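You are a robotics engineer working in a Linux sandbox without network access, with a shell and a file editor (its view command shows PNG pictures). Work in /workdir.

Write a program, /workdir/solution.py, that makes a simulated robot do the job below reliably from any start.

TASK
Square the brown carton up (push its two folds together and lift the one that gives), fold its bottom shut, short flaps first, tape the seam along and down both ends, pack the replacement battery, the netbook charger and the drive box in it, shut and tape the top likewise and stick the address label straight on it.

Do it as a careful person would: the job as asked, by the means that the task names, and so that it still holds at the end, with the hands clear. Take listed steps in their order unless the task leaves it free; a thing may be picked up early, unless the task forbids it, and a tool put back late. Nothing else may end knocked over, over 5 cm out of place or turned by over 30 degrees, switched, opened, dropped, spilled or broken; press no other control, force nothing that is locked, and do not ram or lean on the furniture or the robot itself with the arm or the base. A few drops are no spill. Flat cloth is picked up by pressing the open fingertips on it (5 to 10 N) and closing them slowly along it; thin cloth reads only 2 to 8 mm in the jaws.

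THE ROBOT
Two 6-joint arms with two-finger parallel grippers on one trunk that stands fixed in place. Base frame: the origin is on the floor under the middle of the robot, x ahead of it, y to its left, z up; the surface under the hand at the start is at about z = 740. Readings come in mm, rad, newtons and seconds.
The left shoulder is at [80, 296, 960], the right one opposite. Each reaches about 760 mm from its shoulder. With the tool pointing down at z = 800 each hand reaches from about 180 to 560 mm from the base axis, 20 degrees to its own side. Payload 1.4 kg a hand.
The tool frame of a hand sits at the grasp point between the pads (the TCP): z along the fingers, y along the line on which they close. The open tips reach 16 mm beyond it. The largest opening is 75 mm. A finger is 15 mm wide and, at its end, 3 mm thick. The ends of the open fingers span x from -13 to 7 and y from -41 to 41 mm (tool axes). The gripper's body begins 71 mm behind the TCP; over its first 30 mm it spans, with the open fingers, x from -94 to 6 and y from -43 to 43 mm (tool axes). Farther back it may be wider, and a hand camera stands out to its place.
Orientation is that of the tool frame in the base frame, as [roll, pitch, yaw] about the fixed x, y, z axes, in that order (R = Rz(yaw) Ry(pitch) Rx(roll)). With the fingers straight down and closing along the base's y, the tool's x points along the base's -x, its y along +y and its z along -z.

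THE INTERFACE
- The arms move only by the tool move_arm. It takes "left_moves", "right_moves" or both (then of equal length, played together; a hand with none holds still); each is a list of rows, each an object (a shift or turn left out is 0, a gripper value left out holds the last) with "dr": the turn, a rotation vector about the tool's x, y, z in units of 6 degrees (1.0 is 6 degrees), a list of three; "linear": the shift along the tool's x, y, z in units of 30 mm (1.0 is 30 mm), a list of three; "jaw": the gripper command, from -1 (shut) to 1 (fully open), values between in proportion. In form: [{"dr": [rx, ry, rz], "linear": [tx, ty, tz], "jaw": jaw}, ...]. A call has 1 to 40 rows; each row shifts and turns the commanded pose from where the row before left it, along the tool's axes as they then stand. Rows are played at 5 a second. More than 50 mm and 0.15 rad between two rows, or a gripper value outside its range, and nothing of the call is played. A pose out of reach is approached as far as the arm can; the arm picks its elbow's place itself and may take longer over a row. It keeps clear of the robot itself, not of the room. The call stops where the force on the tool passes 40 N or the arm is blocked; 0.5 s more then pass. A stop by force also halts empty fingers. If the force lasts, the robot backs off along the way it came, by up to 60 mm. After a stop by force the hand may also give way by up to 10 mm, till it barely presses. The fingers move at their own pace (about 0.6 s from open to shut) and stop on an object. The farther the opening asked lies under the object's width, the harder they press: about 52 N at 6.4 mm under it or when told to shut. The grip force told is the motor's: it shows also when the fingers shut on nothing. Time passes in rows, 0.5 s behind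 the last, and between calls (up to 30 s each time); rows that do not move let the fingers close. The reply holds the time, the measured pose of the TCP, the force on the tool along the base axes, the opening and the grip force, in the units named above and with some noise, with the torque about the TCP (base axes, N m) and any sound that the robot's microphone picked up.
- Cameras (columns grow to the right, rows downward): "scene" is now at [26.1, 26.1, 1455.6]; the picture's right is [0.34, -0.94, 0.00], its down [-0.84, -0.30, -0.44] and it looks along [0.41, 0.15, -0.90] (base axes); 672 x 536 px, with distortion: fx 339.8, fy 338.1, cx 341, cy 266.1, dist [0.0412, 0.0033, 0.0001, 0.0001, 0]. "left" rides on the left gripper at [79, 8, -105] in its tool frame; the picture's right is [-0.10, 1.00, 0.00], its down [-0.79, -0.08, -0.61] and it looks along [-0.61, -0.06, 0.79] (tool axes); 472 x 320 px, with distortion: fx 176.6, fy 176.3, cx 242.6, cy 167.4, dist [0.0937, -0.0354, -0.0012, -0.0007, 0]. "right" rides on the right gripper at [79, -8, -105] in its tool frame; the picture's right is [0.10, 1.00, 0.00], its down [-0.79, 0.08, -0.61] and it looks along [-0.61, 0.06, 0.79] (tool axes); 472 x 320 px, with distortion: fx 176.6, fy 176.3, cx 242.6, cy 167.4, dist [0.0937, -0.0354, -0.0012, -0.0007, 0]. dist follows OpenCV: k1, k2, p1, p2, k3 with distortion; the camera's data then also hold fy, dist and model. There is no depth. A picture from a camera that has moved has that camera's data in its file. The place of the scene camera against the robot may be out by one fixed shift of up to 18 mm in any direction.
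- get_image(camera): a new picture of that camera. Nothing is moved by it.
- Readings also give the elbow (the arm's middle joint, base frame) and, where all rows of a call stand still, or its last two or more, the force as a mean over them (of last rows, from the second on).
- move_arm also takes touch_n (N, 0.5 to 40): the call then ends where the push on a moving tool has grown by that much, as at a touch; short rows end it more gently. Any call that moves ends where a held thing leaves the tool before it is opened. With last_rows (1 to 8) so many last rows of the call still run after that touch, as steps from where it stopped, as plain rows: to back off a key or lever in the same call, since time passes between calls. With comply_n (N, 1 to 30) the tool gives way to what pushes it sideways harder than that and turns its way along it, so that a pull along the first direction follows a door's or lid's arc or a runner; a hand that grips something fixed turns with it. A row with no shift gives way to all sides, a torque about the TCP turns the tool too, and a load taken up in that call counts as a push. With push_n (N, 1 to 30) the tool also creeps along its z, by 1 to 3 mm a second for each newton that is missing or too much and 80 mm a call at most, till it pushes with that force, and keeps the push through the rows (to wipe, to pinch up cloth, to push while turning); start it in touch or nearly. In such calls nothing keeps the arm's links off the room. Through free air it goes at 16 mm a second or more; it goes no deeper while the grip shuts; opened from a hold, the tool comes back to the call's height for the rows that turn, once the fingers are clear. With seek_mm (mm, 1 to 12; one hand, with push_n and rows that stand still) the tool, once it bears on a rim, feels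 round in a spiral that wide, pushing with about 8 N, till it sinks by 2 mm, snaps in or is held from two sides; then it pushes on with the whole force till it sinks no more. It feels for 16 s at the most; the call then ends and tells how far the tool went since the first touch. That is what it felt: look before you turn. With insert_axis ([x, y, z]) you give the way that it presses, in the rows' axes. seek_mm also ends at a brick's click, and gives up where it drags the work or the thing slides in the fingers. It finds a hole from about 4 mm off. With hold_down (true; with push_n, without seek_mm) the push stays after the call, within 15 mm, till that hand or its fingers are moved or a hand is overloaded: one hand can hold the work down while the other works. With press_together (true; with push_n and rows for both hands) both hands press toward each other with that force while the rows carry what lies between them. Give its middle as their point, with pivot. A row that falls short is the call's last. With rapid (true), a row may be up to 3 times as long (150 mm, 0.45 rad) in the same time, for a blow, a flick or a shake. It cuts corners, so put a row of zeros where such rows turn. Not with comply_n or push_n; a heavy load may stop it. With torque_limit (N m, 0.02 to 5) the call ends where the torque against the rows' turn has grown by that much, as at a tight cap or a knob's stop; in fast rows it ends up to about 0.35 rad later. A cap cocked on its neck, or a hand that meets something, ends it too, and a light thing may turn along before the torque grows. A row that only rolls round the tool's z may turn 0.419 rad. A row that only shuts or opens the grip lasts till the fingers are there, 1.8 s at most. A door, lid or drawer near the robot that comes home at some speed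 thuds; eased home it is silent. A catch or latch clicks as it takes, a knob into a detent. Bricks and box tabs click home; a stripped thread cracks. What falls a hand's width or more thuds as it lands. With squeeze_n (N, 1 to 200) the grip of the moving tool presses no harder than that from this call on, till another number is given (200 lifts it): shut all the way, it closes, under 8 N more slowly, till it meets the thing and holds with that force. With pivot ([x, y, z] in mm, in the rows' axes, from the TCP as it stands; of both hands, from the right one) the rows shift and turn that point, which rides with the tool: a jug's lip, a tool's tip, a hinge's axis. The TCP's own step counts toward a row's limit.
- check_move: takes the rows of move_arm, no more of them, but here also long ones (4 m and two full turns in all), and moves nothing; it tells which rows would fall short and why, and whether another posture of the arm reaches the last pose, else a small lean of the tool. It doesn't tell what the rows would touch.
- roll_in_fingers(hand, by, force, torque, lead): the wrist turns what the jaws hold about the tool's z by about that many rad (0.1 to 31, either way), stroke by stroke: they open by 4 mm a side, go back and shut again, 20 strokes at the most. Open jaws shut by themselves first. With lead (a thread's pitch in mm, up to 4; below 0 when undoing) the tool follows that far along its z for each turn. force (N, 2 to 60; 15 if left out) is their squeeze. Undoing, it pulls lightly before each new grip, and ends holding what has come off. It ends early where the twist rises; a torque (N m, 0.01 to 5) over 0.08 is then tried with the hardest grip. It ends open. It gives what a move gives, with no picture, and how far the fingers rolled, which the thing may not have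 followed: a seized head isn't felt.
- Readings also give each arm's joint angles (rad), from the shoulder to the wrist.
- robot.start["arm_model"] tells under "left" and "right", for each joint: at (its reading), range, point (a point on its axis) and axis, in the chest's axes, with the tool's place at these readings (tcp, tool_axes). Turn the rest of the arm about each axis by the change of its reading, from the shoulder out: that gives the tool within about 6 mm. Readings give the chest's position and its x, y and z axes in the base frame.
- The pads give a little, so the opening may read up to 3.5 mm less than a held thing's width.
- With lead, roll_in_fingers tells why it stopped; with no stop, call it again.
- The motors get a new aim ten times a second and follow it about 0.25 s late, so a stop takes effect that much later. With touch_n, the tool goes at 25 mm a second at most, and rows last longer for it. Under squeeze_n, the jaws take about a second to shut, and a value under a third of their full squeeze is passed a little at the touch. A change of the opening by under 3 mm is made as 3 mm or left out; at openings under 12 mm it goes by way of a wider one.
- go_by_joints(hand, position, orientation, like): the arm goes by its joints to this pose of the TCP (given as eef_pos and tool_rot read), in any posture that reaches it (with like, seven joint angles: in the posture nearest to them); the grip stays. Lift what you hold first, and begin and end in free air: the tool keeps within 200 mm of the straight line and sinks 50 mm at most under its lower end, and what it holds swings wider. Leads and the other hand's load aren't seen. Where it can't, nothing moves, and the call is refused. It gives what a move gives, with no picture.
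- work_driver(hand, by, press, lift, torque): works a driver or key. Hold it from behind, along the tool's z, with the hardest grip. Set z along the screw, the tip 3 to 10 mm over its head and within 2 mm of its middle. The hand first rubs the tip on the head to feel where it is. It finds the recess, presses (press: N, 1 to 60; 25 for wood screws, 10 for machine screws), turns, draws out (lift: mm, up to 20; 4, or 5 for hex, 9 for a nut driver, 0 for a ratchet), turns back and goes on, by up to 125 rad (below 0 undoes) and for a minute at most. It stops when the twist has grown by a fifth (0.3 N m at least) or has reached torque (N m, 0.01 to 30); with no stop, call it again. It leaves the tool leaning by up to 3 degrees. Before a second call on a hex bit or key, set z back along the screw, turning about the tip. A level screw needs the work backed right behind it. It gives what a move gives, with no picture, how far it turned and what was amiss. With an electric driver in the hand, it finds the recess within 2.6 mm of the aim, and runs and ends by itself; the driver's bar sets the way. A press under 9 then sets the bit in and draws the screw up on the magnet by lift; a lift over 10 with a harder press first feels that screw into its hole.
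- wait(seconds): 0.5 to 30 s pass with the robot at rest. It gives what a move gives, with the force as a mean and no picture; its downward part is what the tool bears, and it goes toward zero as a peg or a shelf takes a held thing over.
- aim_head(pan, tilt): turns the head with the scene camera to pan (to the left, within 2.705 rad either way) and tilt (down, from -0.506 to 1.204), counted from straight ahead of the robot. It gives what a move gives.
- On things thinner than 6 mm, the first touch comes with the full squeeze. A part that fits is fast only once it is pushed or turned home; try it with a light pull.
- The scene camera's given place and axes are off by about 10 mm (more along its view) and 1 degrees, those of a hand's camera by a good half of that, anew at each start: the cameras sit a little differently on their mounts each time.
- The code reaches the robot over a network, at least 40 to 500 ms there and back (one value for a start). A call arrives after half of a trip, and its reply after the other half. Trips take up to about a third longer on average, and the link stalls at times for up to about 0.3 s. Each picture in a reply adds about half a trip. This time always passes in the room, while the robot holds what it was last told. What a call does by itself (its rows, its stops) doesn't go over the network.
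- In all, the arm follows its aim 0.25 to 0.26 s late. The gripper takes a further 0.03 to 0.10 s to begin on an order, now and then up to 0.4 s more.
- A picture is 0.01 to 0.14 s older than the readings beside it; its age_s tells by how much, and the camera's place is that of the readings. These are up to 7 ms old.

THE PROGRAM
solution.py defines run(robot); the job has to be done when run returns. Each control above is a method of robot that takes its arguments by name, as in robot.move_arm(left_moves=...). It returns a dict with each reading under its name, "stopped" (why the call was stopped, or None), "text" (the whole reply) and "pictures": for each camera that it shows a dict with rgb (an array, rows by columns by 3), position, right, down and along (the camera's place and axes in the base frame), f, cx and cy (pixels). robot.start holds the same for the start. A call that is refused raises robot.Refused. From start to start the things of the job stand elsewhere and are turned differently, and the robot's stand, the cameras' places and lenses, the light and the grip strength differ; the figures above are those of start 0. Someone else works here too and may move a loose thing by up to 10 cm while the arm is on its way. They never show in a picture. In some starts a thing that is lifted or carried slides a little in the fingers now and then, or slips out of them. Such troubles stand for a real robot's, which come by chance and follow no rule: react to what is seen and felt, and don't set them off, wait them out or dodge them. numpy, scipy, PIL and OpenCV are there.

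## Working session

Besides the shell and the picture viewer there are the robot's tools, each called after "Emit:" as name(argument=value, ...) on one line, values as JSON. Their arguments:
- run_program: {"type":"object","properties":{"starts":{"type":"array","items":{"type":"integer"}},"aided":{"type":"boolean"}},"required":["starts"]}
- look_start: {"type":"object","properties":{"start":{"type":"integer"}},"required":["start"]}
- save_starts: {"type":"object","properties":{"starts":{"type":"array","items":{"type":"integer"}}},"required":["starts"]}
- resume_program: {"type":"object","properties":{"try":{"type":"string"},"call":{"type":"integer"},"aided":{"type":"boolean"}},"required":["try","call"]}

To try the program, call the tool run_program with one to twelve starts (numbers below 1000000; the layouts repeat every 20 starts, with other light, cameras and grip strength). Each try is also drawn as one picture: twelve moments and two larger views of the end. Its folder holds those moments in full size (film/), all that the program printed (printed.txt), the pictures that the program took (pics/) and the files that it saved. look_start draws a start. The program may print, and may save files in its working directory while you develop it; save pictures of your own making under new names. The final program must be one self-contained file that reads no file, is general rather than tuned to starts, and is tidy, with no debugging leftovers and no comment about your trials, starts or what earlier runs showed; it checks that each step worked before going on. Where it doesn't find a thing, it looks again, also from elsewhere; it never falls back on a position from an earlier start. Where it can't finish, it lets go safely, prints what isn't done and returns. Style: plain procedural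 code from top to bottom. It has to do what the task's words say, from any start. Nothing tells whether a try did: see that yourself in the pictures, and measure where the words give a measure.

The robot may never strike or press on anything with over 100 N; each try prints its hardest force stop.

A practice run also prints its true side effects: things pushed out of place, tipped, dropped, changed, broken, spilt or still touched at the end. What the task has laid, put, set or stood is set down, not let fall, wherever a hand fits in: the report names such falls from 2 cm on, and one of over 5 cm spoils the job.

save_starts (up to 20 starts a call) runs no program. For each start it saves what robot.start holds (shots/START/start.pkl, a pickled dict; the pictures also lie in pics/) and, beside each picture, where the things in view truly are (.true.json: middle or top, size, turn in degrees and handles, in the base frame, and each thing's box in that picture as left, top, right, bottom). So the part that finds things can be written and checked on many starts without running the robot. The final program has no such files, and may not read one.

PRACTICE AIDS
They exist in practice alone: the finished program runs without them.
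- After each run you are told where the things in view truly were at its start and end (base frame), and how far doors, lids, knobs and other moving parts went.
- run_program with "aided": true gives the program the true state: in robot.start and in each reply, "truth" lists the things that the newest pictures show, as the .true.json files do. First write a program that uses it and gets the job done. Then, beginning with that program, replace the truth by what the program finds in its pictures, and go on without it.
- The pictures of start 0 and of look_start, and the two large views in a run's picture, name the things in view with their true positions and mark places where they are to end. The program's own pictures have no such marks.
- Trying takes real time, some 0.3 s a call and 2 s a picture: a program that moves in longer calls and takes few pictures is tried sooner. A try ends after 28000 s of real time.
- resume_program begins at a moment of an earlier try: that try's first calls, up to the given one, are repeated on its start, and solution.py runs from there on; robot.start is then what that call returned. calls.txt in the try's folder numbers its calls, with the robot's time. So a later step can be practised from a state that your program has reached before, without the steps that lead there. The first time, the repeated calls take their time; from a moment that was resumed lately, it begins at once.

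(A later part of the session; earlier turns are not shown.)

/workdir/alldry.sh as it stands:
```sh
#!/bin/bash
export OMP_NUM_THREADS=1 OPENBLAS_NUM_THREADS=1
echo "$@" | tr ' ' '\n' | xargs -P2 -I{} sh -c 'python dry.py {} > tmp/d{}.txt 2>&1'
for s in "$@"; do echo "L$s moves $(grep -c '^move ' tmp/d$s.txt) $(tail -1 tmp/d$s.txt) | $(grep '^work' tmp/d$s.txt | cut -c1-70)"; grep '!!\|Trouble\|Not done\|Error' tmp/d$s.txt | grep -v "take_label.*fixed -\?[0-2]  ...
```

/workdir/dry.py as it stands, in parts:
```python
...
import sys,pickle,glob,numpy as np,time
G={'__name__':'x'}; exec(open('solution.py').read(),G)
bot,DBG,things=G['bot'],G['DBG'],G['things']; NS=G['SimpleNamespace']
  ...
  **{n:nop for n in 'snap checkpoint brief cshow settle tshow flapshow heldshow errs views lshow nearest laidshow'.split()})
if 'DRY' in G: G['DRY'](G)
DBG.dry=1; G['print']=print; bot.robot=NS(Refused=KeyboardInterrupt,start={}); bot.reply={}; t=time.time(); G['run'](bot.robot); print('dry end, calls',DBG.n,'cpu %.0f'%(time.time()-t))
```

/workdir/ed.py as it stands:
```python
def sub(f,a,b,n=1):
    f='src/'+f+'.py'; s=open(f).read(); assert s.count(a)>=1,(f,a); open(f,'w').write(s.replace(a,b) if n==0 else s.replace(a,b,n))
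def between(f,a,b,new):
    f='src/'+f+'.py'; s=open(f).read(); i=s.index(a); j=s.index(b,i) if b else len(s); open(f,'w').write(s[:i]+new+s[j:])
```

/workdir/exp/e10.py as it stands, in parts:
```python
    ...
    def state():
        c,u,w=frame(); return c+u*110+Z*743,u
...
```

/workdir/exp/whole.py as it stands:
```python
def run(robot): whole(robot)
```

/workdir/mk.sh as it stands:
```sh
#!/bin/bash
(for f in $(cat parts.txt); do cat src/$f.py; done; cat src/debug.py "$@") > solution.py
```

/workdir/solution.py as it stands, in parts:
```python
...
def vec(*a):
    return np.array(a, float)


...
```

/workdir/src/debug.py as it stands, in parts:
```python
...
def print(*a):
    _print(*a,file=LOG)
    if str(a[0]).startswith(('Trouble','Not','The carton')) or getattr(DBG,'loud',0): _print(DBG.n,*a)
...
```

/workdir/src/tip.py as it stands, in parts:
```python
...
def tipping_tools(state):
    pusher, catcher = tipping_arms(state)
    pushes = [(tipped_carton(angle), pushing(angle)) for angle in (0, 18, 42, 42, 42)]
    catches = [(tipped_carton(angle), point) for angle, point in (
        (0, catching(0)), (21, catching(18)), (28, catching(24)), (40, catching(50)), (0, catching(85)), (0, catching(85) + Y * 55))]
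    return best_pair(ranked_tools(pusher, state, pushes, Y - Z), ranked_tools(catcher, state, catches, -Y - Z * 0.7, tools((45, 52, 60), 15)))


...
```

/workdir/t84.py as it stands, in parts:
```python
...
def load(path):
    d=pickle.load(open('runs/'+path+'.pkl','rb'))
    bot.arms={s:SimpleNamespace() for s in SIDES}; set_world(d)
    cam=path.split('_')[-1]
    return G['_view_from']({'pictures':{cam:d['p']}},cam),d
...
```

```bash
cd /workdir && cat > t93.py <<'EOF'
import pickle,sys,glob,numpy as np,re
# moves of things that the program did not make: jumps in truth while the belief stays
NAMES={'battery':'replacement battery','charger':'netbook charger','drive box':'drive box','feeder':'label feeder','gun':'red tape gun','leaflet':'carton leaflet','carton':'brown carton'}
for run in sorted(glob.glob('runs/10[34]_start*')):
    last={}
    for f in sorted(glob.glob(f'{run}/v*.pkl'),key=lambda f:int(f.split('/v')[-1].split('_')[0])):
        d=pickle.load(open(f,'rb')); n=f.split('/')[-1][:-4]; T={t['name']:t for t in d['truth'] or []}
        for k,v in NAMES.items():
            if k not in d['things']: last.pop(k,None); continue
            if v not in T: continue
            c=np.r_[T[v]['centre'],T[v].get('yaw') or 0]; b=np.array(d['things'][k]['state'][:3])
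            if k in last and np.abs(c-last[k][1])[:2].max()>18 and np.abs(b-last[k][2])[:2].max()<8: print(run[-3:],last[k][0],n,k,last[k][1].astype(int),c.astype(int))
            last[k]=n,c,b
EOF
python t93.py
```

```text
100 v068_scene v071_left drive box [352 397 751 164] [443 367 751 165]
101 v683_left v703_left drive box [ 326 -123  751  -67] [ 382 -201  751  -65]
102 v070_scene v077_left battery [327 268 749 -34] [252 285 749 -34]
102 v621_left v660_left carton [327  91 787  72] [347  74 787  76]
102 v794_scene v804_scene carton [332  85 787  69] [299 100 787  68]
102 v811_scene v821_scene carton [299 100 787  68] [272 113 787  68]
107 v671_left v702_left charger [533 301 754 179] [472 245 754 177]
109 v179_right v210_scene carton [323 -18 742 -89] [338 -38 742 -96]
111 v374_scene v380_scene carton [ 348 -139  856  -82] [ 327 -146  856  -81]
117 v267_scene v280_scene carton [307 -42 856 -75] [328 -73 856 -69]
123 v878_scene v890_scene carton [330 110 787  86] [271 116 787  83]
124 v048_right v051_right charger [ 301  116  754 -121] [ 368  168  754 -122]
127 v772_scene v782_scene carton [329  69 787  71] [295  84 787  71]
127 v789_scene v800_scene carton [295  84 787  71] [262  99 787  69]
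127 v805_scene v816_scene carton [262  99 787  69] [231 114 788  69]
127 v821_scene v832_scene carton [231 114 788  69] [211 123 788  67]
128 v640_left v671_left carton [308  94 787  74] [329  87 787  75]
129 v750_left v770_scene carton [322 126 787  82] [314 100 787  87]
130 v066_scene v071_left battery [450 335 749 -80] [395 344 749 -78]
130 v238_scene v251_scene carton [295 191 856 -89] [308 172 856 -84]
132 v359_scene v372_scene carton [357 104 856 -85] [416  41 856 -10]
132 v758_scene v776_scene carton [330  24 856 -28] [291 -51 856 -27]
132 v780_scene v795_scene carton [291 -51 856 -27] [319 -37 885  -7]
132 v810_right v813_right carton [319 -37 885  -7] [314  -3 885 -19]
136 v090_left v095_left charger [356 208 754 -80] [322 248 754 -80]
```

```bash
cd /workdir && export OMP_NUM_THREADS=1 OPENBLAS_NUM_THREADS=1 && python - <<'EOF'
s=open('dry.py').read()
s=s.replace("if 'DRY' in G: G['DRY'](G)","""if len(sys.argv)>2:
    rng=np.random.default_rng(int(sys.argv[2])*100+int(sys.argv[1])); vec=G['vec']; seen={}; event={'n':int(rng.integers(1,7))}
    def survey():
        exec(open('layouts.py').read(),G); G['glob']=glob; assert G['layout'](int(sys.argv[1])); shift=rng.normal(0,5,2)
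        for t in things.values(): t.state[:3]+=np.r_[shift,0]+rng.normal(0,1,3)*vec(2.5,2.5,1)
        bot.table=tuple(np.array(bot.table)+shift+rng.normal(0,4,2)); print(bot.table,{n:t.state.round() for n,t in things.items()})
    def fits(t,state):
        b=G['placed_balls'](state,G['balls_of'](G['MODELS'][t.name],20))
        return G['gaps'](b,skip=(t.name,'table')).min()>8 and G['on_table'](b).min()>-5
    def refit(v,t,w):
        old=seen.get(t.name)
        if old is not None and G['apart'](old,t.state)>14 and t.name not in('leaflet','feeder'):
            t.state[:3]+=rng.normal(0,1,3)*(vec(5,5,2) if t.name=='carton' else vec(3,3,1))
        if t.name in G['ITEMS'] and sys._getframe(2).f_code.co_name=='take':
            event['n']-=1
            if event['n']==0:
                for _ in range(50):
                    a=rng.uniform(0,6.28); s=t.state+vec(np.cos(a),np.sin(a),0)*rng.uniform(50,100)
                    if all(fits(t,t.state+(s-t.state)*u) for u in (.33,.66,1)): print('EVENT',t.name,t.state,s); t.state=s; break
        seen[t.name]=t.state[:3].copy()
        return 0.7+0.01*(len(t.state)>8 and t.state[8]==3)
    G.update(survey=survey,refit=refit)
G['tape_is_on_top']=lambda c:False
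if 'DRY' in G: G['DRY'](G)""")
s=s.replace("open('solution.py')","open(__import__('os').environ.get('SOL','solution.py'))")
open('dry.py','w').write(s)
EOF
cat > fuzz.sh <<'EOF'
#!/bin/bash
# fuzz.sh procs seed... : perturbed dry runs of all layouts
export OMP_NUM_THREADS=1 OPENBLAS_NUM_THREADS=1; P=$1; shift; mkdir -p fz; cp solution.py fz/sol.py; export SOL=fz/sol.py
for k in "$@"; do for l in $(seq 0 19); do echo "$l $k"; done; done | xargs -P$P -L1 sh -c 'nice -n 19 python dry.py $0 $1 > fz/L$0_$1.txt 2>&1'
EOF
chmod +x fuzz.sh; ./mk.sh exp/whole.py && ./alldry.sh 12 14 && python dry.py 3 1 | grep -c . ; grep -h "^tipping" tmp/d12.txt tmp/d14.txt
```

```text
L12 moves 0 ValueError: operands could not be broadcast together with shapes (25,1,5,31,1) (6,6,1,31)  | work 1 [425. 120. 170.] [10.9 23.3  7.2] 54.567313067422496 13.2106132
ValueError: operands could not be broadcast together with shapes (25,1,5,31,1) (6,6,1,31) 
L14 moves 0 ValueError: operands could not be broadcast together with shapes (25,1,5,31,1) (5,6,1,31)  | work 1 [440. 100. 165.] [12.3 21.  12.2] 38.36359337581089 15.23088305
ValueError: operands could not be broadcast together with shapes (25,1,5,31,1) (5,6,1,31) 
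5
Traceback (most recent call last):
  File "/workdir/dry.py", line 57, in <module>
    DBG.dry=1; G['print']=print; bot.robot=NS(Refused=KeyboardInterrupt,start={}); bot.reply={}; t=time.time(); G['run'](bot.robot); print('dry end, calls',DBG.n,'cpu %.0f'%(time.time()-t))
                                                                                                                ~~~~~~~~^^^^^^^^^^^
  File "<string>", line 3019, in run
  File "<string>", line 2946, in whole
  File "<string>", line 2940, in steps_from
  File "<string>", line 2902, in attempt
  File "<string>", line 2821, in plan_places
  File "<string>", line 2408, in tipping_place
  File "<string>", line 2386, in tipping_tools
  File "<string>", line 1868, in best_pair
  File "<string>", line 551, in ball_gap
ValueError: operands could not be broadcast together with shapes (25,1,5,31,1) (19,6,1,31) 
```

```bash
cd /workdir && export OMP_NUM_THREADS=1 OPENBLAS_NUM_THREADS=1 && cat > tmp/e.py <<'EOF'
from ed import *
sub('tip','for angle in (0, 18, 42, 42, 42)]','for angle in (0, 18, 24, 42, 42, 42)]')
EOF
PYTHONPATH=. python tmp/e.py; ./mk.sh exp/whole.py && ./alldry.sh 12 14 8 15; grep -h "^tipping\|^\[(array" tmp/d12.txt tmp/d14.txt tmp/d8.txt tmp/d15.txt
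```

```text
L12 moves 3 dry end, calls 475 cpu 48 | work 1 [425. 120. 170.] [10.9 23.3  7.2] 54.567313067422496 13.2106132
   !! 436 ['take_label', 'label', 'attempt'] ['l'] margin 53 trunk 99 arms 99 fixed 3 
L14 moves 3 dry end, calls 466 cpu 47 | work 1 [440. 100. 165.] [12.3 21.  12.2] 38.36359337581089 15.23088305
   !! 427 ['take_label', 'label', 'attempt'] ['l'] margin 33 trunk 99 arms 99 fixed 3 
L8 moves 4 dry end, calls 484 cpu 52 | work 2 [440.  40. 155.] [10.4 22.8  8.6] 33.74157856216924 12.37565785
L15 moves 3 dry end, calls 483 cpu 56 | work 7 [425.  80. 165.] [ 7.8 22.6  6.4] 134.1359510706548 14.79357656
tipping [385. 140. 340.] score 9 way 0 tools 14
tipping [385.2 160.  170. ] score 8 way 0 tools 27
tipping [385.2 160.  170. ] score 15 way 0 tools 27
[(array([ 0. ,  0.5, -0.9]), array([0.5, 0.7, 0.4])), (array([-0. , -0.8, -0.6]), array([ 1., -0.,  0.]))]
tipping [380. 120. 335.] score 8 way 0 tools 14
tipping [420.2 179.9 165. ] score 8 way 0 tools 21
tipping [420.2 179.9 165. ] score 15 way 0 tools 21
[(array([-0.4,  0.6, -0.7]), array([0.1, 0.8, 0.6])), (array([-0. , -0.8, -0.6]), array([ 1., -0.,  0.]))]
tipping [400. 100. 165.] score 8 way 0 tools 27
tipping [400.2  99.9 165. ] score 8 way 0 tools 27
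tipping [400.2  99.9 165. ] score 15 way 0 tools 27
[(array([ 0. ,  0.7, -0.7]), array([0. , 0.7, 0.7])), (array([-0. , -0.8, -0.6]), array([ 1., -0.,  0.]))]
tipping [405. 120. 175.] score 9 way 0 tools 16
tipping [405.2 119.9 175. ] score 9 way 0 tools 16
tipping [405.2 119.9 175. ] score 15 way 0 tools 16
[(array([ 0. ,  0.7, -0.7]), array([-0. , -0.7, -0.7])), (array([-0.2, -0.8, -0.5]), array([ 0.9,  0. , -0.4]))]
```

```bash
cd /workdir
(nohup ./fuzz.sh 2 1 2 3 4 5 > /dev/null 2>&1 &) ; (nohup sh -c 'for i in 1 2 3 4 5 6; do sleep 300; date; top -bn1 | head -12 | tail -6; done' > tmp/top.txt 2>&1 &)
```

```text
(no output)
```

Emit:
run_program(starts=[151,147,152,146,154,155,148,140,141,142,145,153], aided=true)

```text
start 151: the program ran to its end; ended at 2599 s after 1286 calls; force stops 2, the hardest at 41 N; side effects: none; picture: runs/105_start151/film.png
truly, at the start (base frame, mm): brown carton middle [479.0, -156.0, 742.0], turned -94.0 degrees; replacement battery middle [404.0, 262.0, 749.0], turned -84.0 degrees; brown carton inside top [440.0, -153.0, 813.0], turned -94.0 degrees; netbook charger middle [456.0, 55.0, 754.0], turned -30.0 degrees; drive box middle [546.0, 187.0, 751.0], turned 164.0 degrees; address label middle [663.0, -297.0, 815.0], turned -96.0 degrees; brown carton back bottom flap middle [389.0, -290.0, 751.0], turned to 0.0 degrees (shut 90.0, open 0.0); brown carton back wall middle [470.0, -295.0, 751.0], turned to 178.0 degrees (shut 90.0, open 0.0); brown carton front bottom flap middle [398.0, -150.0, 742.0], turned to 0.0 degrees (shut 90.0, open 0.0); brown carton left bottom flap middle [404.0, -111.0, 748.0], turned to 0.0 degrees (shut 90.0, open 0.0); brown carton left wall middle [482.0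, -116.0, 748.0], turned to 2.0 degrees (shut 90.0, open 0.0); brown carton back top flap middle [551.0, -300.0, 751.0], turned to 0.0 degrees (shut 90.0, open 0.0); brown carton front top flap middle [560.0, -161.0, 742.0], turned to 0.0 degrees (shut 90.0, open 0.0); brown carton left top flap middle [559.0, -120.0, 748.0], turned to 0.0 degrees (shut 90.0, open 0.0); red tape gun middle [517.0, -503.0, 769.0], turned 7.0 degrees; label feeder middle [689.0, -300.0, 777.0], turned -96.0 degrees
truly, at the end (base frame, mm): brown carton middle [411.0, 108.0, 787.0], turned -10.0 degrees; address label middle [401.0, 18.0, 835.0], turned -99.0 degrees
truly, parts that move: brown carton back bottom flap turns from 90 (shut) to 0 (open) degrees: 0 at the start, -10.5 to 90.4 on the way, 90 at the end; brown carton back wall turns from 90 (shut) to 0 (open) degrees: 178 at the start, 45 to 178 on the way, 92.1 at the end; brown carton front bottom flap turns from 90 (shut) to 0 (open) degrees: 0 at the start, -1.3 to 90.4 on the way, 90 at the end; brown carton left bottom flap turns from 90 (shut) to 0 (open) degrees: 0 at the start, 0 to 150.6 on the way, 89.7 at the end; brown carton left wall turns from 90 (shut) to 0 (open) degrees: 2 at the start, 2 to 135 on the way, 87.9 at the end; brown carton back top flap turns from 90 (shut) to 0 (open) degrees: 0 at the start, -8.8 to 90.4 on the way, 90.3 at the end; brown carton front top flap turns from 90 (shut) to 0 (open) degrees: 0 at the start, -1.1 to 90.3 on the way, 90.2 at the end; brown carton left top flap turns from 90 (shut) to 0 (open) degrees: 0 at the start, -0.3 to 146.6 on the way, 90 at the end
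1286 The carton is done

start 147: the program ran to its end; ended at 2347 s after 1083 calls; force stops 0; side effects: none; picture: runs/105_start147/film.png
truly, at the start (base frame, mm): brown carton middle [362.0, -119.0, 742.0], turned -90.0 degrees; replacement battery middle [343.0, 239.0, 749.0], turned -1.0 degrees; brown carton inside top [323.0, -119.0, 813.0], turned -90.0 degrees; netbook charger middle [376.0, 96.0, 754.0], turned -121.0 degrees; drive box middle [497.0, 57.0, 751.0], turned 52.0 degrees; address label middle [672.0, -232.0, 815.0], turned -109.0 degrees; brown carton back wall middle [362.0, -259.0, 751.0], turned to 178.0 degrees (shut 90.0, open 0.0); brown carton back bottom flap middle [280.0, -259.0, 751.0], turned to 0.0 degrees (shut 90.0, open 0.0); brown carton front bottom flap middle [281.0, -119.0, 742.0], turned to 0.0 degrees (shut 90.0, open 0.0); brown carton left wall middle [363.0, -79.0, 748.0], turned to 2.0 degrees (shut 90.0, open 0.0); brown carton back top flap middle [443.0, -260.0, 751.0], turned to 0.0 degrees (shut 90.0, open 0.0); brown carton left bottom flap middle [285.0, -79.0, 748.0], turned to 0.0 degrees (shut 90.0, open 0.0); brown carton front top flap middle [444.0, -120.0, 742.0], turned to 0.0 degrees (shut 90.0, open 0.0); brown carton left top flap middle [440.0, -80.0, 748.0], turned to 0.0 degrees (shut 90.0, open 0.0); red tape gun middle [493.0, -474.0, 769.0], turned 17.0 degrees; label feeder middle [696.0, -241.0, 777.0], turned -109.0 degrees
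truly, at the end (base frame, mm): brown carton middle [408.0, 42.0, 787.0], turned 169.0 degrees; address label middle [421.0, 88.0, 835.0], turned -102.0 degrees; folded blue t-shirt middle [363.0, -780.0, 771.0], turned -89.0 degrees
truly, parts that move: brown carton back wall turns from 90 (shut) to 0 (open) degrees: 178 at the start, 45 to 178 on the way, 92.2 at the end; brown carton back bottom flap turns from 90 (shut) to 0 (open) degrees: 0 at the start, -12.5 to 90.4 on the way, 90 at the end; brown carton front bottom flap turns from 90 (shut) to 0 (open) degrees: 0 at the start, 0 to 90.4 on the way, 90 at the end; brown carton left wall turns from 90 (shut) to 0 (open) degrees: 2 at the start, 2 to 135 on the way, 87.8 at the end; brown carton back top flap turns from 90 (shut) to 0 (open) degrees: 0 at the start, -7.3 to 90.4 on the way, 90.2 at the end; brown carton left bottom flap turns from 90 (shut) to 0 (open) degrees: 0 at the start, 0 to 149.7 on the way, 89.7 at the end; brown carton front top flap turns from 90 (shut) to 0 (open) degrees: 0 at the start, -0.7 to 90.3 on the way, 90.3 at the end; brown carton left top flap turns from 90 (shut) to 0 (open) degrees: 0 at the start, -1.2 to 146.8 on the way, 90.1 at the end
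1083 The carton is done

start 152: the program ran to its end; ended at 2188 s after 1106 calls; force stops 0; side effects: none; picture: runs/105_start152/film.png
truly, at the start (base frame, mm): brown carton middle [286.0, 37.0, 742.0], turned -103.0 degrees; replacement battery middle [292.0, 344.0, 749.0], turned 177.0 degrees; brown carton inside top [248.0, 46.0, 813.0], turned -103.0 degrees; netbook charger middle [341.0, 240.0, 754.0], turned -108.0 degrees; drive box middle [503.0, 83.0, 751.0], turned 93.0 degrees; address label middle [524.0, -120.0, 815.0], turned -107.0 degrees; brown carton back wall middle [256.0, -99.0, 751.0], turned to 178.0 degrees (shut 90.0, open 0.0); brown carton back top flap middle [335.0, -117.0, 751.0], turned to 0.0 degrees (shut 90.0, open 0.0); brown carton back bottom flap middle [176.0, -81.0, 751.0], turned to 0.0 degrees (shut 90.0, open 0.0); brown carton left wall middle [295.0, 77.0, 748.0], turned to 2.0 degrees (shut 90.0, open 0.0); brown carton front top flap middle [366.0, 20.0, 742.0], turned to 0.0 degrees (shut 90.0, open 0.0); brown carton front bottom flap middle [207.0, 55.0, 742.0], turned to 0.0 degrees (shut 90.0, open 0.0); brown carton left top flap middle [371.0, 60.0, 748.0], turned to 0.0 degrees (shut 90.0, open 0.0); brown carton left bottom flap middle [220.0, 94.0, 748.0], turned to 0.0 degrees (shut 90.0, open 0.0); label feeder middle [549.0, -128.0, 777.0], turned -107.0 degrees; red tape gun middle [363.0, -343.0, 769.0], turned -2.0 degrees
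truly, at the end (base frame, mm): brown carton middle [400.0, -12.0, 787.0], turned 174.0 degrees; address label middle [408.0, 40.0, 836.0], turned -95.0 degrees; folded blue t-shirt middle [313.0, -630.0, 771.0], turned -89.0 degrees; folded grey t-shirt middle [305.0, -638.0, 750.0], turned -91.0 degrees
truly, parts that move: brown carton back wall turns from 90 (shut) to 0 (open) degrees: 178 at the start, 45 to 178 on the way, 92.1 at the end; brown carton back top flap turns from 90 (shut) to 0 (open) degrees: 0 at the start, -1.3 to 90.4 on the way, 90.2 at the end; brown carton back bottom flap turns from 90 (shut) to 0 (open) degrees: 0 at the start, -10.2 to 90.4 on the way, 90 at the end; brown carton left wall turns from 90 (shut) to 0 (open) degrees: 2 at the start, 2 to 135 on the way, 87.9 at the end; brown carton front top flap turns from 90 (shut) to 0 (open) degrees: 0 at the start, -10.1 to 90.3 on the way, 90.3 at the end; brown carton front bottom flap turns from 90 (shut) to 0 (open) degrees: 0 at the start, -6.5 to 90.4 on the way, 90 at the end; brown carton left top flap turns from 90 (shut) to 0 (open) degrees: 0 at the start, 0 to 138.3 on the way, 90 at the end; brown carton left bottom flap turns from 90 (shut) to 0 (open) degrees: 0 at the start, -4.1 to 149.3 on the way, 89.7 at the end
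1106 The carton is done

start 146: the program ran to its end; ended at 2296 s after 1061 calls; force stops 0; side effects: none; picture: runs/105_start146/film.png
truly, at the start (base frame, mm): brown carton middle [403.0, -139.0, 742.0], turned -86.0 degrees; replacement battery middle [514.0, 214.0, 749.0], turned -147.0 degrees; brown carton inside top [364.0, -142.0, 813.0], turned -86.0 degrees; netbook charger middle [635.0, -60.0, 754.0], turned -18.0 degrees; drive box middle [589.0, 70.0, 751.0], turned 74.0 degrees; address label middle [612.0, -298.0, 815.0], turned -111.0 degrees; brown carton back bottom flap middle [333.0, -285.0, 751.0], turned to 0.0 degrees (shut 90.0, open 0.0); brown carton back wall middle [414.0, -279.0, 751.0], turned to 178.0 degrees (shut 90.0, open 0.0); brown carton front bottom flap middle [322.0, -146.0, 742.0], turned to 0.0 degrees (shut 90.0, open 0.0); brown carton back top flap middle [495.0, -272.0, 751.0], turned to 0.0 degrees (shut 90.0, open 0.0); brown carton left bottom flap middle [323.0, -105.0, 748.0], turned to 0.0 degrees (shut 90.0, open 0.0); brown carton left wall middle [400.0, -99.0, 748.0], turned to 2.0 degrees (shut 90.0, open 0.0); brown carton front top flap middle [484.0, -133.0, 742.0], turned to 0.0 degrees (shut 90.0, open 0.0); brown carton left top flap middle [477.0, -93.0, 748.0], turned to 0.0 degrees (shut 90.0, open 0.0); label feeder middle [636.0, -308.0, 777.0], turned -111.0 degrees; red tape gun middle [488.0, -522.0, 769.0], turned 16.0 degrees
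truly, at the end (base frame, mm): brown carton middle [443.0, 185.0, 787.0], turned -10.0 degrees; address label middle [430.0, 90.0, 835.0], turned -100.0 degrees
truly, parts that move: brown carton back bottom flap turns from 90 (shut) to 0 (open) degrees: 0 at the start, -11.5 to 90.4 on the way, 90 at the end; brown carton back wall turns from 90 (shut) to 0 (open) degrees: 178 at the start, 45 to 178 on the way, 92 at the end; brown carton front bottom flap turns from 90 (shut) to 0 (open) degrees: 0 at the start, 0 to 90.4 on the way, 90 at the end; brown carton back top flap turns from 90 (shut) to 0 (open) degrees: 0 at the start, -8.7 to 90.4 on the way, 90.3 at the end; brown carton left bottom flap turns from 90 (shut) to 0 (open) degrees: 0 at the start, 0 to 150.8 on the way, 89.7 at the end; brown carton left wall turns from 90 (shut) to 0 (open) degrees: 2 at the start, 2 to 135 on the way, 88 at the end; brown carton front top flap turns from 90 (shut) to 0 (open) degrees: 0 at the start, -0.9 to 90.3 on the way, 90.2 at the end; brown carton left top flap turns from 90 (shut) to 0 (open) degrees: 0 at the start, -4.7 to 146.8 on the way, 90 at the end
1061 The carton is done

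start 154: the program ran to its end; ended at 2186 s after 1062 calls; force stops 0; side effects: none; picture: runs/105_start154/film.png
truly, at the start (base frame, mm): brown carton middle [320.0, 70.0, 742.0], turned -90.0 degrees; replacement battery middle [511.0, 298.0, 749.0], turned -144.0 degrees; brown carton inside top [280.0, 70.0, 813.0], turned -90.0 degrees; netbook charger middle [235.0, 308.0, 754.0], turned 162.0 degrees; drive box middle [510.0, 169.0, 751.0], turned -165.0 degrees; address label middle [550.0, -90.0, 815.0], turned -90.0 degrees; brown carton back bottom flap middle [239.0, -70.0, 751.0], turned to 0.0 degrees (shut 90.0, open 0.0); brown carton back wall middle [320.0, -70.0, 751.0], turned to 178.0 degrees (shut 90.0, open 0.0); brown carton front bottom flap middle [239.0, 70.0, 742.0], turned to 0.0 degrees (shut 90.0, open 0.0); brown carton left bottom flap middle [243.0, 110.0, 748.0], turned to 0.0 degrees (shut 90.0, open 0.0); brown carton left wall middle [320.0, 110.0, 748.0], turned to 2.0 degrees (shut 90.0, open 0.0); brown carton back top flap middle [401.0, -70.0, 751.0], turned to 0.0 degrees (shut 90.0, open 0.0); brown carton front top flap middle [401.0, 70.0, 742.0], turned to 0.0 degrees (shut 90.0, open 0.0); brown carton left top flap middle [397.0, 110.0, 748.0], turned to 0.0 degrees (shut 90.0, open 0.0); red tape gun middle [364.0, -306.0, 769.0], turned 10.0 degrees; label feeder middle [576.0, -90.0, 777.0], turned -90.0 degrees
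truly, at the end (base frame, mm): address label middle [432.0, 96.0, 836.0], turned -101.0 degrees; folded blue t-shirt middle [313.0, -630.0, 771.0], turned -89.0 degrees; folded grey t-shirt middle [305.0, -638.0, 750.0], turned -91.0 degrees
truly, parts that move: brown carton back bottom flap turns from 90 (shut) to 0 (open) degrees: 0 at the start, -11 to 90.4 on the way, 90 at the end; brown carton back wall turns from 90 (shut) to 0 (open) degrees: 178 at the start, 45 to 178 on the way, 90.7 at the end; brown carton front bottom flap turns from 90 (shut) to 0 (open) degrees: 0 at the start, -1.2 to 90.4 on the way, 90 at the end; brown carton left bottom flap turns from 90 (shut) to 0 (open) degrees: 0 at the start, -2.1 to 150.6 on the way, 89.7 at the end; brown carton left wall turns from 90 (shut) to 0 (open) degrees: 2 at the start, 2 to 135 on the way, 89.3 at the end; brown carton back top flap turns from 90 (shut) to 0 (open) degrees: 0 at the start, -9.7 to 90.4 on the way, 90.3 at the end; brown carton front top flap turns from 90 (shut) to 0 (open) degrees: 0 at the start, -1.3 to 90.3 on the way, 90.2 at the end; brown carton left top flap turns from 90 (shut) to 0 (open) degrees: 0 at the start, 0 to 146.7 on the way, 90 at the end
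985 Trouble: the jaws caught the feeder
1062 The carton is done

start 155: the program ran to its end; ended at 2174 s after 1077 calls; force stops 0; side effects: none; picture: runs/105_start155/film.png
truly, at the start (base frame, mm): brown carton middle [450.0, -11.0, 742.0], turned -76.0 degrees; replacement battery middle [418.0, 206.0, 749.0], turned -160.0 degrees; brown carton inside top [412.0, -20.0, 813.0], turned -76.0 degrees; netbook charger middle [306.0, 412.0, 754.0], turned -66.0 degrees; drive box middle [632.0, 93.0, 751.0], turned 71.0 degrees; address label middle [698.0, -142.0, 815.0], turned -93.0 degrees; brown carton back bottom flap middle [404.0, -166.0, 751.0], turned to 0.0 degrees (shut 90.0, open 0.0); brown carton front bottom flap middle [371.0, -30.0, 742.0], turned to 0.0 degrees (shut 90.0, open 0.0); brown carton left bottom flap middle [366.0, 10.0, 748.0], turned to 0.0 degrees (shut 90.0, open 0.0); brown carton back wall middle [483.0, -147.0, 751.0], turned to 178.0 degrees (shut 90.0, open 0.0); brown carton left wall middle [441.0, 28.0, 748.0], turned to 2.0 degrees (shut 90.0, open 0.0); brown carton back top flap middle [562.0, -128.0, 751.0], turned to 0.0 degrees (shut 90.0, open 0.0); red tape gun middle [438.0, -338.0, 769.0], turned 11.0 degrees; brown carton front top flap middle [530.0, 8.0, 742.0], turned to 0.0 degrees (shut 90.0, open 0.0); brown carton left top flap middle [516.0, 46.0, 748.0], turned to 0.0 degrees (shut 90.0, open 0.0); label feeder middle [724.0, -143.0, 777.0], turned -93.0 degrees
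truly, at the end (base frame, mm): brown carton middle [393.0, 0.0, 787.0], turned 161.0 degrees; address label middle [402.0, 51.0, 835.0], turned -108.0 degrees; folded blue t-shirt middle [413.0, -680.0, 771.0], turned -89.0 degrees; folded grey t-shirt middle [405.0, -688.0, 750.0], turned -91.0 degrees
truly, parts that move: brown carton back bottom flap turns from 90 (shut) to 0 (open) degrees: 0 at the start, -12.5 to 90.4 on the way, 90 at the end; brown carton front bottom flap turns from 90 (shut) to 0 (open) degrees: 0 at the start, -3.3 to 90.4 on the way, 90 at the end; brown carton left bottom flap turns from 90 (shut) to 0 (open) degrees: 0 at the start, -3.3 to 149 on the way, 89.7 at the end; brown carton back wall turns from 90 (shut) to 0 (open) degrees: 178 at the start, 45 to 178 on the way, 91.9 at the end; brown carton left wall turns from 90 (shut) to 0 (open) degrees: 2 at the start, 2 to 135 on the way, 88.1 at the end; brown carton back top flap turns from 90 (shut) to 0 (open) degrees: 0 at the start, -5.6 to 90.4 on the way, 90.2 at the end; brown carton front top flap turns from 90 (shut) to 0 (open) degrees: 0 at the start, -1.2 to 90.3 on the way, 90.3 at the end; brown carton left top flap turns from 90 (shut) to 0 (open) degrees: 0 at the start, -6.7 to 146.7 on the way, 90 at the end
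843 Trouble: a long flap did not go down
958 Trouble: the gun slipped out of the hand
1077 The carton is done

start 148: the program ran to its end; ended at 2221 s after 1012 calls; force stops 0; side effects: none; picture: runs/105_start148/film.png
truly, at the start (base frame, mm): brown carton middle [313.0, -17.0, 742.0], turned -113.0 degrees; replacement battery middle [404.0, 261.0, 749.0], turned 4.0 degrees; brown carton inside top [277.0, -1.0, 813.0], turned -113.0 degrees; netbook charger middle [545.0, 170.0, 754.0], turned 39.0 degrees; drive box middle [316.0, 173.0, 751.0], turned -10.0 degrees; address label middle [574.0, -155.0, 815.0], turned -109.0 degrees; brown carton front bottom flap middle [239.0, 15.0, 742.0], turned to 0.0 degrees (shut 90.0, open 0.0); brown carton left wall middle [329.0, 20.0, 748.0], turned to 2.0 degrees (shut 90.0, open 0.0); brown carton left bottom flap middle [258.0, 51.0, 748.0], turned to 0.0 degrees (shut 90.0, open 0.0); brown carton back wall middle [258.0, -145.0, 751.0], turned to 178.0 degrees (shut 90.0, open 0.0); brown carton back bottom flap middle [183.0, -113.0, 751.0], turned to 0.0 degrees (shut 90.0, open 0.0); brown carton front top flap middle [388.0, -49.0, 742.0], turned to 0.0 degrees (shut 90.0, open 0.0); brown carton left top flap middle [400.0, -11.0, 748.0], turned to 0.0 degrees (shut 90.0, open 0.0); brown carton back top flap middle [332.0, -178.0, 751.0], turned to 0.0 degrees (shut 90.0, open 0.0); carton leaflet middle [709.0, 170.0, 873.0], turned -90.0 degrees; label feeder middle [599.0, -163.0, 777.0], turned -109.0 degrees
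truly, at the end (base frame, mm): address label middle [405.0, 3.0, 835.0], turned -105.0 degrees; folded blue t-shirt middle [313.0, -680.0, 771.0], turned -89.0 degrees; folded grey t-shirt middle [305.0, -688.0, 750.0], turned -91.0 degrees
truly, parts that move: brown carton front bottom flap turns from 90 (shut) to 0 (open) degrees: 0 at the start, 0 to 90.3 on the way, 90 at the end; brown carton left wall turns from 90 (shut) to 0 (open) degrees: 2 at the start, 2 to 135 on the way, 88.1 at the end; brown carton left bottom flap turns from 90 (shut) to 0 (open) degrees: 0 at the start, -0.3 to 149.6 on the way, 89.7 at the end; brown carton back wall turns from 90 (shut) to 0 (open) degrees: 178 at the start, 45 to 178 on the way, 91.9 at the end; brown carton back bottom flap turns from 90 (shut) to 0 (open) degrees: 0 at the start, -10.7 to 90.4 on the way, 90 at the end; brown carton front top flap turns from 90 (shut) to 0 (open) degrees: 0 at the start, -0.9 to 90.4 on the way, 90.2 at the end; brown carton left top flap turns from 90 (shut) to 0 (open) degrees: 0 at the start, -0.2 to 146.7 on the way, 90 at the end; brown carton back top flap turns from 90 (shut) to 0 (open) degrees: 0 at the start, -10 to 90.3 on the way, 90.2 at the end
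1012 The carton is done

start 140: the program ran to its end; ended at 2250 s after 1082 calls; force stops 0; side effects: none; picture: runs/105_start140/film.png
truly, at the start (base frame, mm): brown carton middle [264.0, 34.0, 742.0], turned -82.0 degrees; replacement battery middle [210.0, 329.0, 749.0], turned 90.0 degrees; brown carton inside top [225.0, 28.0, 813.0], turned -82.0 degrees; netbook charger middle [510.0, 138.0, 754.0], turned -58.0 degrees; drive box middle [352.0, 397.0, 751.0], turned 164.0 degrees; address label middle [607.0, -85.0, 815.0], turned -101.0 degrees; brown carton back wall middle [284.0, -105.0, 751.0], turned to 178.0 degrees (shut 90.0, open 0.0); brown carton back bottom flap middle [203.0, -116.0, 751.0], turned to 0.0 degrees (shut 90.0, open 0.0); brown carton back top flap middle [364.0, -93.0, 751.0], turned to 0.0 degrees (shut 90.0, open 0.0); brown carton left wall middle [259.0, 74.0, 748.0], turned to 2.0 degrees (shut 90.0, open 0.0); brown carton front bottom flap middle [184.0, 22.0, 742.0], turned to 0.0 degrees (shut 90.0, open 0.0); brown carton front top flap middle [345.0, 45.0, 742.0], turned to 0.0 degrees (shut 90.0, open 0.0); brown carton left bottom flap middle [182.0, 63.0, 748.0], turned to 0.0 degrees (shut 90.0, open 0.0); brown carton left top flap middle [335.0, 84.0, 748.0], turned to 0.0 degrees (shut 90.0, open 0.0); red tape gun middle [401.0, -272.0, 769.0], turned 11.0 degrees; label feeder middle [633.0, -90.0, 777.0], turned -101.0 degrees
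truly, at the end (base frame, mm): brown carton middle [412.0, -15.0, 787.0], turned 170.0 degrees; address label middle [417.0, 36.0, 835.0], turned -100.0 degrees; folded blue t-shirt middle [313.0, -630.0, 771.0], turned -89.0 degrees; folded grey t-shirt middle [305.0, -638.0, 750.0], turned -91.0 degrees
truly, parts that move: brown carton back wall turns from 90 (shut) to 0 (open) degrees: 178 at the start, 45 to 178 on the way, 92 at the end; brown carton back bottom flap turns from 90 (shut) to 0 (open) degrees: 0 at the start, -7.9 to 90.4 on the way, 90 at the end; brown carton back top flap turns from 90 (shut) to 0 (open) degrees: 0 at the start, -1 to 90.3 on the way, 90.2 at the end; brown carton left wall turns from 90 (shut) to 0 (open) degrees: 2 at the start, 2 to 135 on the way, 88 at the end; brown carton front bottom flap turns from 90 (shut) to 0 (open) degrees: 0 at the start, -1.7 to 90.4 on the way, 90 at the end; brown carton front top flap turns from 90 (shut) to 0 (open) degrees: 0 at the start, -3.1 to 90.4 on the way, 90.3 at the end; brown carton left bottom flap turns from 90 (shut) to 0 (open) degrees: 0 at the start, -1.7 to 149.7 on the way, 89.7 at the end; brown carton left top flap turns from 90 (shut) to 0 (open) degrees: 0 at the start, 0 to 138.4 on the way, 88.3 at the end
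1007 Trouble: the jaws caught the feeder
1082 The carton is done

start 141: the program ran to its end; ended at 2117 s after 1074 calls; force stops 0; side effects: none; picture: runs/105_start141/film.png
truly, at the start (base frame, mm): brown carton middle [499.0, 41.0, 742.0], turned -82.0 degrees; replacement battery middle [592.0, 375.0, 749.0], turned 123.0 degrees; brown carton inside top [459.0, 36.0, 813.0], turned -82.0 degrees; netbook charger middle [398.0, 332.0, 754.0], turned -49.0 degrees; drive box middle [472.0, 218.0, 751.0], turned -6.0 degrees; address label middle [715.0, -131.0, 815.0], turned -69.0 degrees; brown carton front bottom flap middle [418.0, 31.0, 742.0], turned to 0.0 degrees (shut 90.0, open 0.0); brown carton left bottom flap middle [417.0, 71.0, 748.0], turned to 0.0 degrees (shut 90.0, open 0.0); brown carton back bottom flap middle [437.0, -108.0, 751.0], turned to 0.0 degrees (shut 90.0, open 0.0); brown carton left wall middle [493.0, 81.0, 748.0], turned to 2.0 degrees (shut 90.0, open 0.0); brown carton left top flap middle [570.0, 91.0, 748.0], turned to 0.0 degrees (shut 90.0, open 0.0); brown carton back wall middle [517.0, -97.0, 751.0], turned to 178.0 degrees (shut 90.0, open 0.0); brown carton front top flap middle [579.0, 52.0, 742.0], turned to 0.0 degrees (shut 90.0, open 0.0); brown carton back top flap middle [598.0, -87.0, 751.0], turned to 0.0 degrees (shut 90.0, open 0.0); carton leaflet middle [791.0, 201.0, 873.0], turned -86.0 degrees
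truly, at the end (base frame, mm): brown carton middle [400.0, 38.0, 787.0], turned 168.0 degrees; address label middle [407.0, 91.0, 835.0], turned -103.0 degrees; folded blue t-shirt middle [463.0, -630.0, 771.0], turned -89.0 degrees; folded grey t-shirt middle [455.0, -638.0, 750.0], turned -91.0 degrees
truly, parts that move: brown carton front bottom flap turns from 90 (shut) to 0 (open) degrees: 0 at the start, -2.1 to 90.4 on the way, 90 at the end; brown carton left bottom flap turns from 90 (shut) to 0 (open) degrees: 0 at the start, -0.8 to 148.9 on the way, 89.7 at the end; brown carton back bottom flap turns from 90 (shut) to 0 (open) degrees: 0 at the start, -11.6 to 90.4 on the way, 90 at the end; brown carton left wall turns from 90 (shut) to 0 (open) degrees: 2 at the start, 2 to 135 on the way, 88.1 at the end; brown carton left top flap turns from 90 (shut) to 0 (open) degrees: 0 at the start, -1.5 to 146.6 on the way, 90 at the end; brown carton back wall turns from 90 (shut) to 0 (open) degrees: 178 at the start, 45 to 178 on the way, 92 at the end; brown carton front top flap turns from 90 (shut) to 0 (open) degrees: 0 at the start, -1 to 90.4 on the way, 90.3 at the end; brown carton back top flap turns from 90 (shut) to 0 (open) degrees: 0 at the start, -8.3 to 90.3 on the way, 90.2 at the end
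1074 The carton is done

start 142: the program ran to its end; ended at 2411 s after 1074 calls; force stops 0; side effects: none; picture: runs/105_start142/film.png
truly, at the start (base frame, mm): brown carton middle [312.0, -74.0, 742.0], turned -90.0 degrees; replacement battery middle [327.0, 268.0, 749.0], turned -34.0 degrees; brown carton inside top [272.0, -74.0, 813.0], turned -90.0 degrees; netbook charger middle [259.0, 147.0, 754.0], turned 160.0 degrees; drive box middle [487.0, 159.0, 751.0], turned 113.0 degrees; address label middle [514.0, -215.0, 815.0], turned -71.0 degrees; brown carton back wall middle [313.0, -213.0, 751.0], turned to 178.0 degrees (shut 90.0, open 0.0); brown carton back top flap middle [394.0, -213.0, 751.0], turned to 0.0 degrees (shut 90.0, open 0.0); brown carton back bottom flap middle [231.0, -214.0, 751.0], turned to 0.0 degrees (shut 90.0, open 0.0); brown carton front top flap middle [393.0, -73.0, 742.0], turned to 0.0 degrees (shut 90.0, open 0.0); brown carton left wall middle [311.0, -33.0, 748.0], turned to 2.0 degrees (shut 90.0, open 0.0); brown carton left top flap middle [389.0, -33.0, 748.0], turned to 0.0 degrees (shut 90.0, open 0.0); label feeder middle [539.0, -207.0, 777.0], turned -71.0 degrees; brown carton front bottom flap middle [230.0, -74.0, 742.0], turned to 0.0 degrees (shut 90.0, open 0.0); brown carton left bottom flap middle [234.0, -34.0, 748.0], turned to 0.0 degrees (shut 90.0, open 0.0); red tape gun middle [432.0, -443.0, 769.0], turned -7.0 degrees
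truly, at the end (base frame, mm): brown carton middle [432.0, 40.0, 787.0], turned -16.0 degrees; address label middle [423.0, -13.0, 835.0], turned -107.0 degrees; folded blue t-shirt middle [313.0, -730.0, 771.0], turned -89.0 degrees; folded grey t-shirt middle [305.0, -738.0, 750.0], turned -91.0 degrees; red tape gun middle [430.0, -442.0, 769.0], turned -7.0 degrees
truly, parts that move: brown carton back wall turns from 90 (shut) to 0 (open) degrees: 178 at the start, 45 to 178 on the way, 92 at the end; brown carton back top flap turns from 90 (shut) to 0 (open) degrees: 0 at the start, -9.3 to 90.3 on the way, 90.2 at the end; brown carton back bottom flap turns from 90 (shut) to 0 (open) degrees: 0 at the start, -9.1 to 90.4 on the way, 90 at the end; brown carton front top flap turns from 90 (shut) to 0 (open) degrees: 0 at the start, -1.4 to 90.4 on the way, 90.3 at the end; brown carton left wall turns from 90 (shut) to 0 (open) degrees: 2 at the start, 2 to 135 on the way, 88 at the end; brown carton left top flap turns from 90 (shut) to 0 (open) degrees: 0 at the start, -2.9 to 146.9 on the way, 90 at the end; brown carton front bottom flap turns from 90 (shut) to 0 (open) degrees: 0 at the start, 0 to 90.4 on the way, 90 at the end; brown carton left bottom flap turns from 90 (shut) to 0 (open) degrees: 0 at the start, 0 to 150.2 on the way, 89.7 at the end
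78 Trouble: the battery slipped out of the hand
1074 The carton is done

start 145: the program ran to its end; ended at 2147 s after 1012 calls; force stops 0; side effects: none; picture: runs/105_start145/film.png
truly, at the start (base frame, mm): brown carton middle [390.0, -6.0, 742.0], turned -105.0 degrees; replacement battery middle [387.0, 358.0, 749.0], turned 150.0 degrees; brown carton inside top [351.0, 4.0, 813.0], turned -105.0 degrees; netbook charger middle [255.0, 175.0, 754.0], turned 107.0 degrees; drive box middle [561.0, 193.0, 751.0], turned 71.0 degrees; address label middle [544.0, -154.0, 815.0], turned -105.0 degrees; brown carton left bottom flap middle [325.0, 53.0, 748.0], turned to 0.0 degrees (shut 90.0, open 0.0); brown carton left wall middle [400.0, 32.0, 748.0], turned to 2.0 degrees (shut 90.0, open 0.0); brown carton front bottom flap middle [311.0, 15.0, 742.0], turned to 0.0 degrees (shut 90.0, open 0.0); red tape gun middle [468.0, -430.0, 769.0], turned -4.0 degrees; brown carton left top flap middle [475.0, 12.0, 748.0], turned to 0.0 degrees (shut 90.0, open 0.0); brown carton front top flap middle [468.0, -28.0, 742.0], turned to 0.0 degrees (shut 90.0, open 0.0); brown carton right wall middle [342.0, -180.0, 744.0], turned to 2.0 degrees (shut 90.0, open 0.0); brown carton right bottom flap middle [268.0, -160.0, 744.0], turned to -0.0 degrees (shut 90.0, open 0.0); brown carton back wall middle [353.0, -141.0, 751.0], turned to 178.0 degrees (shut 90.0, open 0.0); folded blue t-shirt middle [363.0, -730.0, 771.0], turned -89.0 degrees
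truly, at the end (base frame, mm): brown carton middle [400.0, -29.0, 787.0], turned 155.0 degrees; address label middle [417.0, 23.0, 835.0], turned -117.0 degrees; folded blue t-shirt middle [363.0, -730.0, 771.0], turned -89.0 degrees; folded grey t-shirt middle [355.0, -738.0, 750.0], turned -91.0 degrees
truly, parts that move: brown carton left bottom flap turns from 90 (shut) to 0 (open) degrees: 0 at the start, -1.4 to 149.4 on the way, 89.7 at the end; brown carton left wall turns from 90 (shut) to 0 (open) degrees: 2 at the start, 2 to 135 on the way, 87.3 at the end; brown carton front bottom flap turns from 90 (shut) to 0 (open) degrees: 0 at the start, -3.8 to 90.3 on the way, 90 at the end; brown carton left top flap turns from 90 (shut) to 0 (open) degrees: 0 at the start, -8.2 to 146.7 on the way, 90 at the end; brown carton front top flap turns from 90 (shut) to 0 (open) degrees: 0 at the start, -0.5 to 90.3 on the way, 90.3 at the end; brown carton right wall turns from 90 (shut) to 0 (open) degrees: 2 at the start, 2 to 135 on the way, 87.3 at the end; brown carton right bottom flap turns from 90 (shut) to 0 (open) degrees: -0 at the start, -1.3 to 150.2 on the way, 89.7 at the end; brown carton back wall turns from 90 (shut) to 0 (open) degrees: 178 at the start, 45 to 178 on the way, 92.7 at the end
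662 Trouble: the drive box slipped out of the hand
1012 The carton is done

start 153: the program ran to its end; ended at 2321 s after 998 calls; force stops 0; side effects: none; picture: runs/105_start153/film.png
truly, at the start (base frame, mm): brown carton middle [249.0, 105.0, 742.0], turned -74.0 degrees; replacement battery middle [371.0, 323.0, 749.0], turned 168.0 degrees; brown carton inside top [211.0, 94.0, 813.0], turned -74.0 degrees; netbook charger middle [498.0, 48.0, 754.0], turned 109.0 degrees; drive box middle [516.0, 206.0, 751.0], turned 175.0 degrees; address label middle [506.0, -178.0, 815.0], turned -98.0 degrees; red tape gun middle [460.0, -357.0, 769.0], turned 2.0 degrees; brown carton left top flap middle [313.0, 165.0, 748.0], turned to 0.0 degrees (shut 90.0, open 0.0); brown carton left wall middle [238.0, 143.0, 748.0], turned to 2.0 degrees (shut 90.0, open 0.0); brown carton front top flap middle [328.0, 127.0, 742.0], turned to 0.0 degrees (shut 90.0, open 0.0); brown carton left bottom flap middle [164.0, 122.0, 748.0], turned to 0.0 degrees (shut 90.0, open 0.0); folded blue t-shirt middle [313.0, -680.0, 771.0], turned -89.0 degrees; brown carton front bottom flap middle [171.0, 83.0, 742.0], turned to 0.0 degrees (shut 90.0, open 0.0); folded grey t-shirt middle [305.0, -688.0, 750.0], turned -91.0 degrees; label feeder middle [531.0, -182.0, 777.0], turned -98.0 degrees; brown carton right bottom flap middle [224.0, -89.0, 744.0], turned to -0.0 degrees (shut 90.0, open 0.0)
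truly, at the end (base frame, mm): brown carton middle [424.0, 146.0, 787.0], turned -16.0 degrees; address label middle [400.0, 61.0, 835.0], turned -108.0 degrees; folded blue t-shirt middle [313.0, -680.0, 771.0], turned -89.0 degrees; folded grey t-shirt middle [305.0, -688.0, 750.0], turned -91.0 degrees
truly, parts that move: brown carton left top flap turns from 90 (shut) to 0 (open) degrees: 0 at the start, -4.6 to 146.8 on the way, 90 at the end; brown carton left wall turns from 90 (shut) to 0 (open) degrees: 2 at the start, 2 to 135 on the way, 88.3 at the end; brown carton front top flap turns from 90 (shut) to 0 (open) degrees: 0 at the start, -1.7 to 90.3 on the way, 90.2 at the end; brown carton left bottom flap turns from 90 (shut) to 0 (open) degrees: 0 at the start, -2.6 to 149.7 on the way, 89.7 at the end; brown carton front bottom flap turns from 90 (shut) to 0 (open) degrees: 0 at the start, -2.1 to 90.4 on the way, 90 at the end; brown carton right bottom flap turns from 90 (shut) to 0 (open) degrees: -0 at the start, -1.4 to 150.8 on the way, 89.7 at the end; brown carton right wall turns from 90 (shut) to 0 (open) degrees: 2 at the start, 2 to 135 on the way, 88.3 at the end; brown carton back bottom flap turns from 90 (shut) to 0 (open) degrees: 0 at the start, -20.1 to 90.3 on the way, 90 at the end
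998 The carton is done
```

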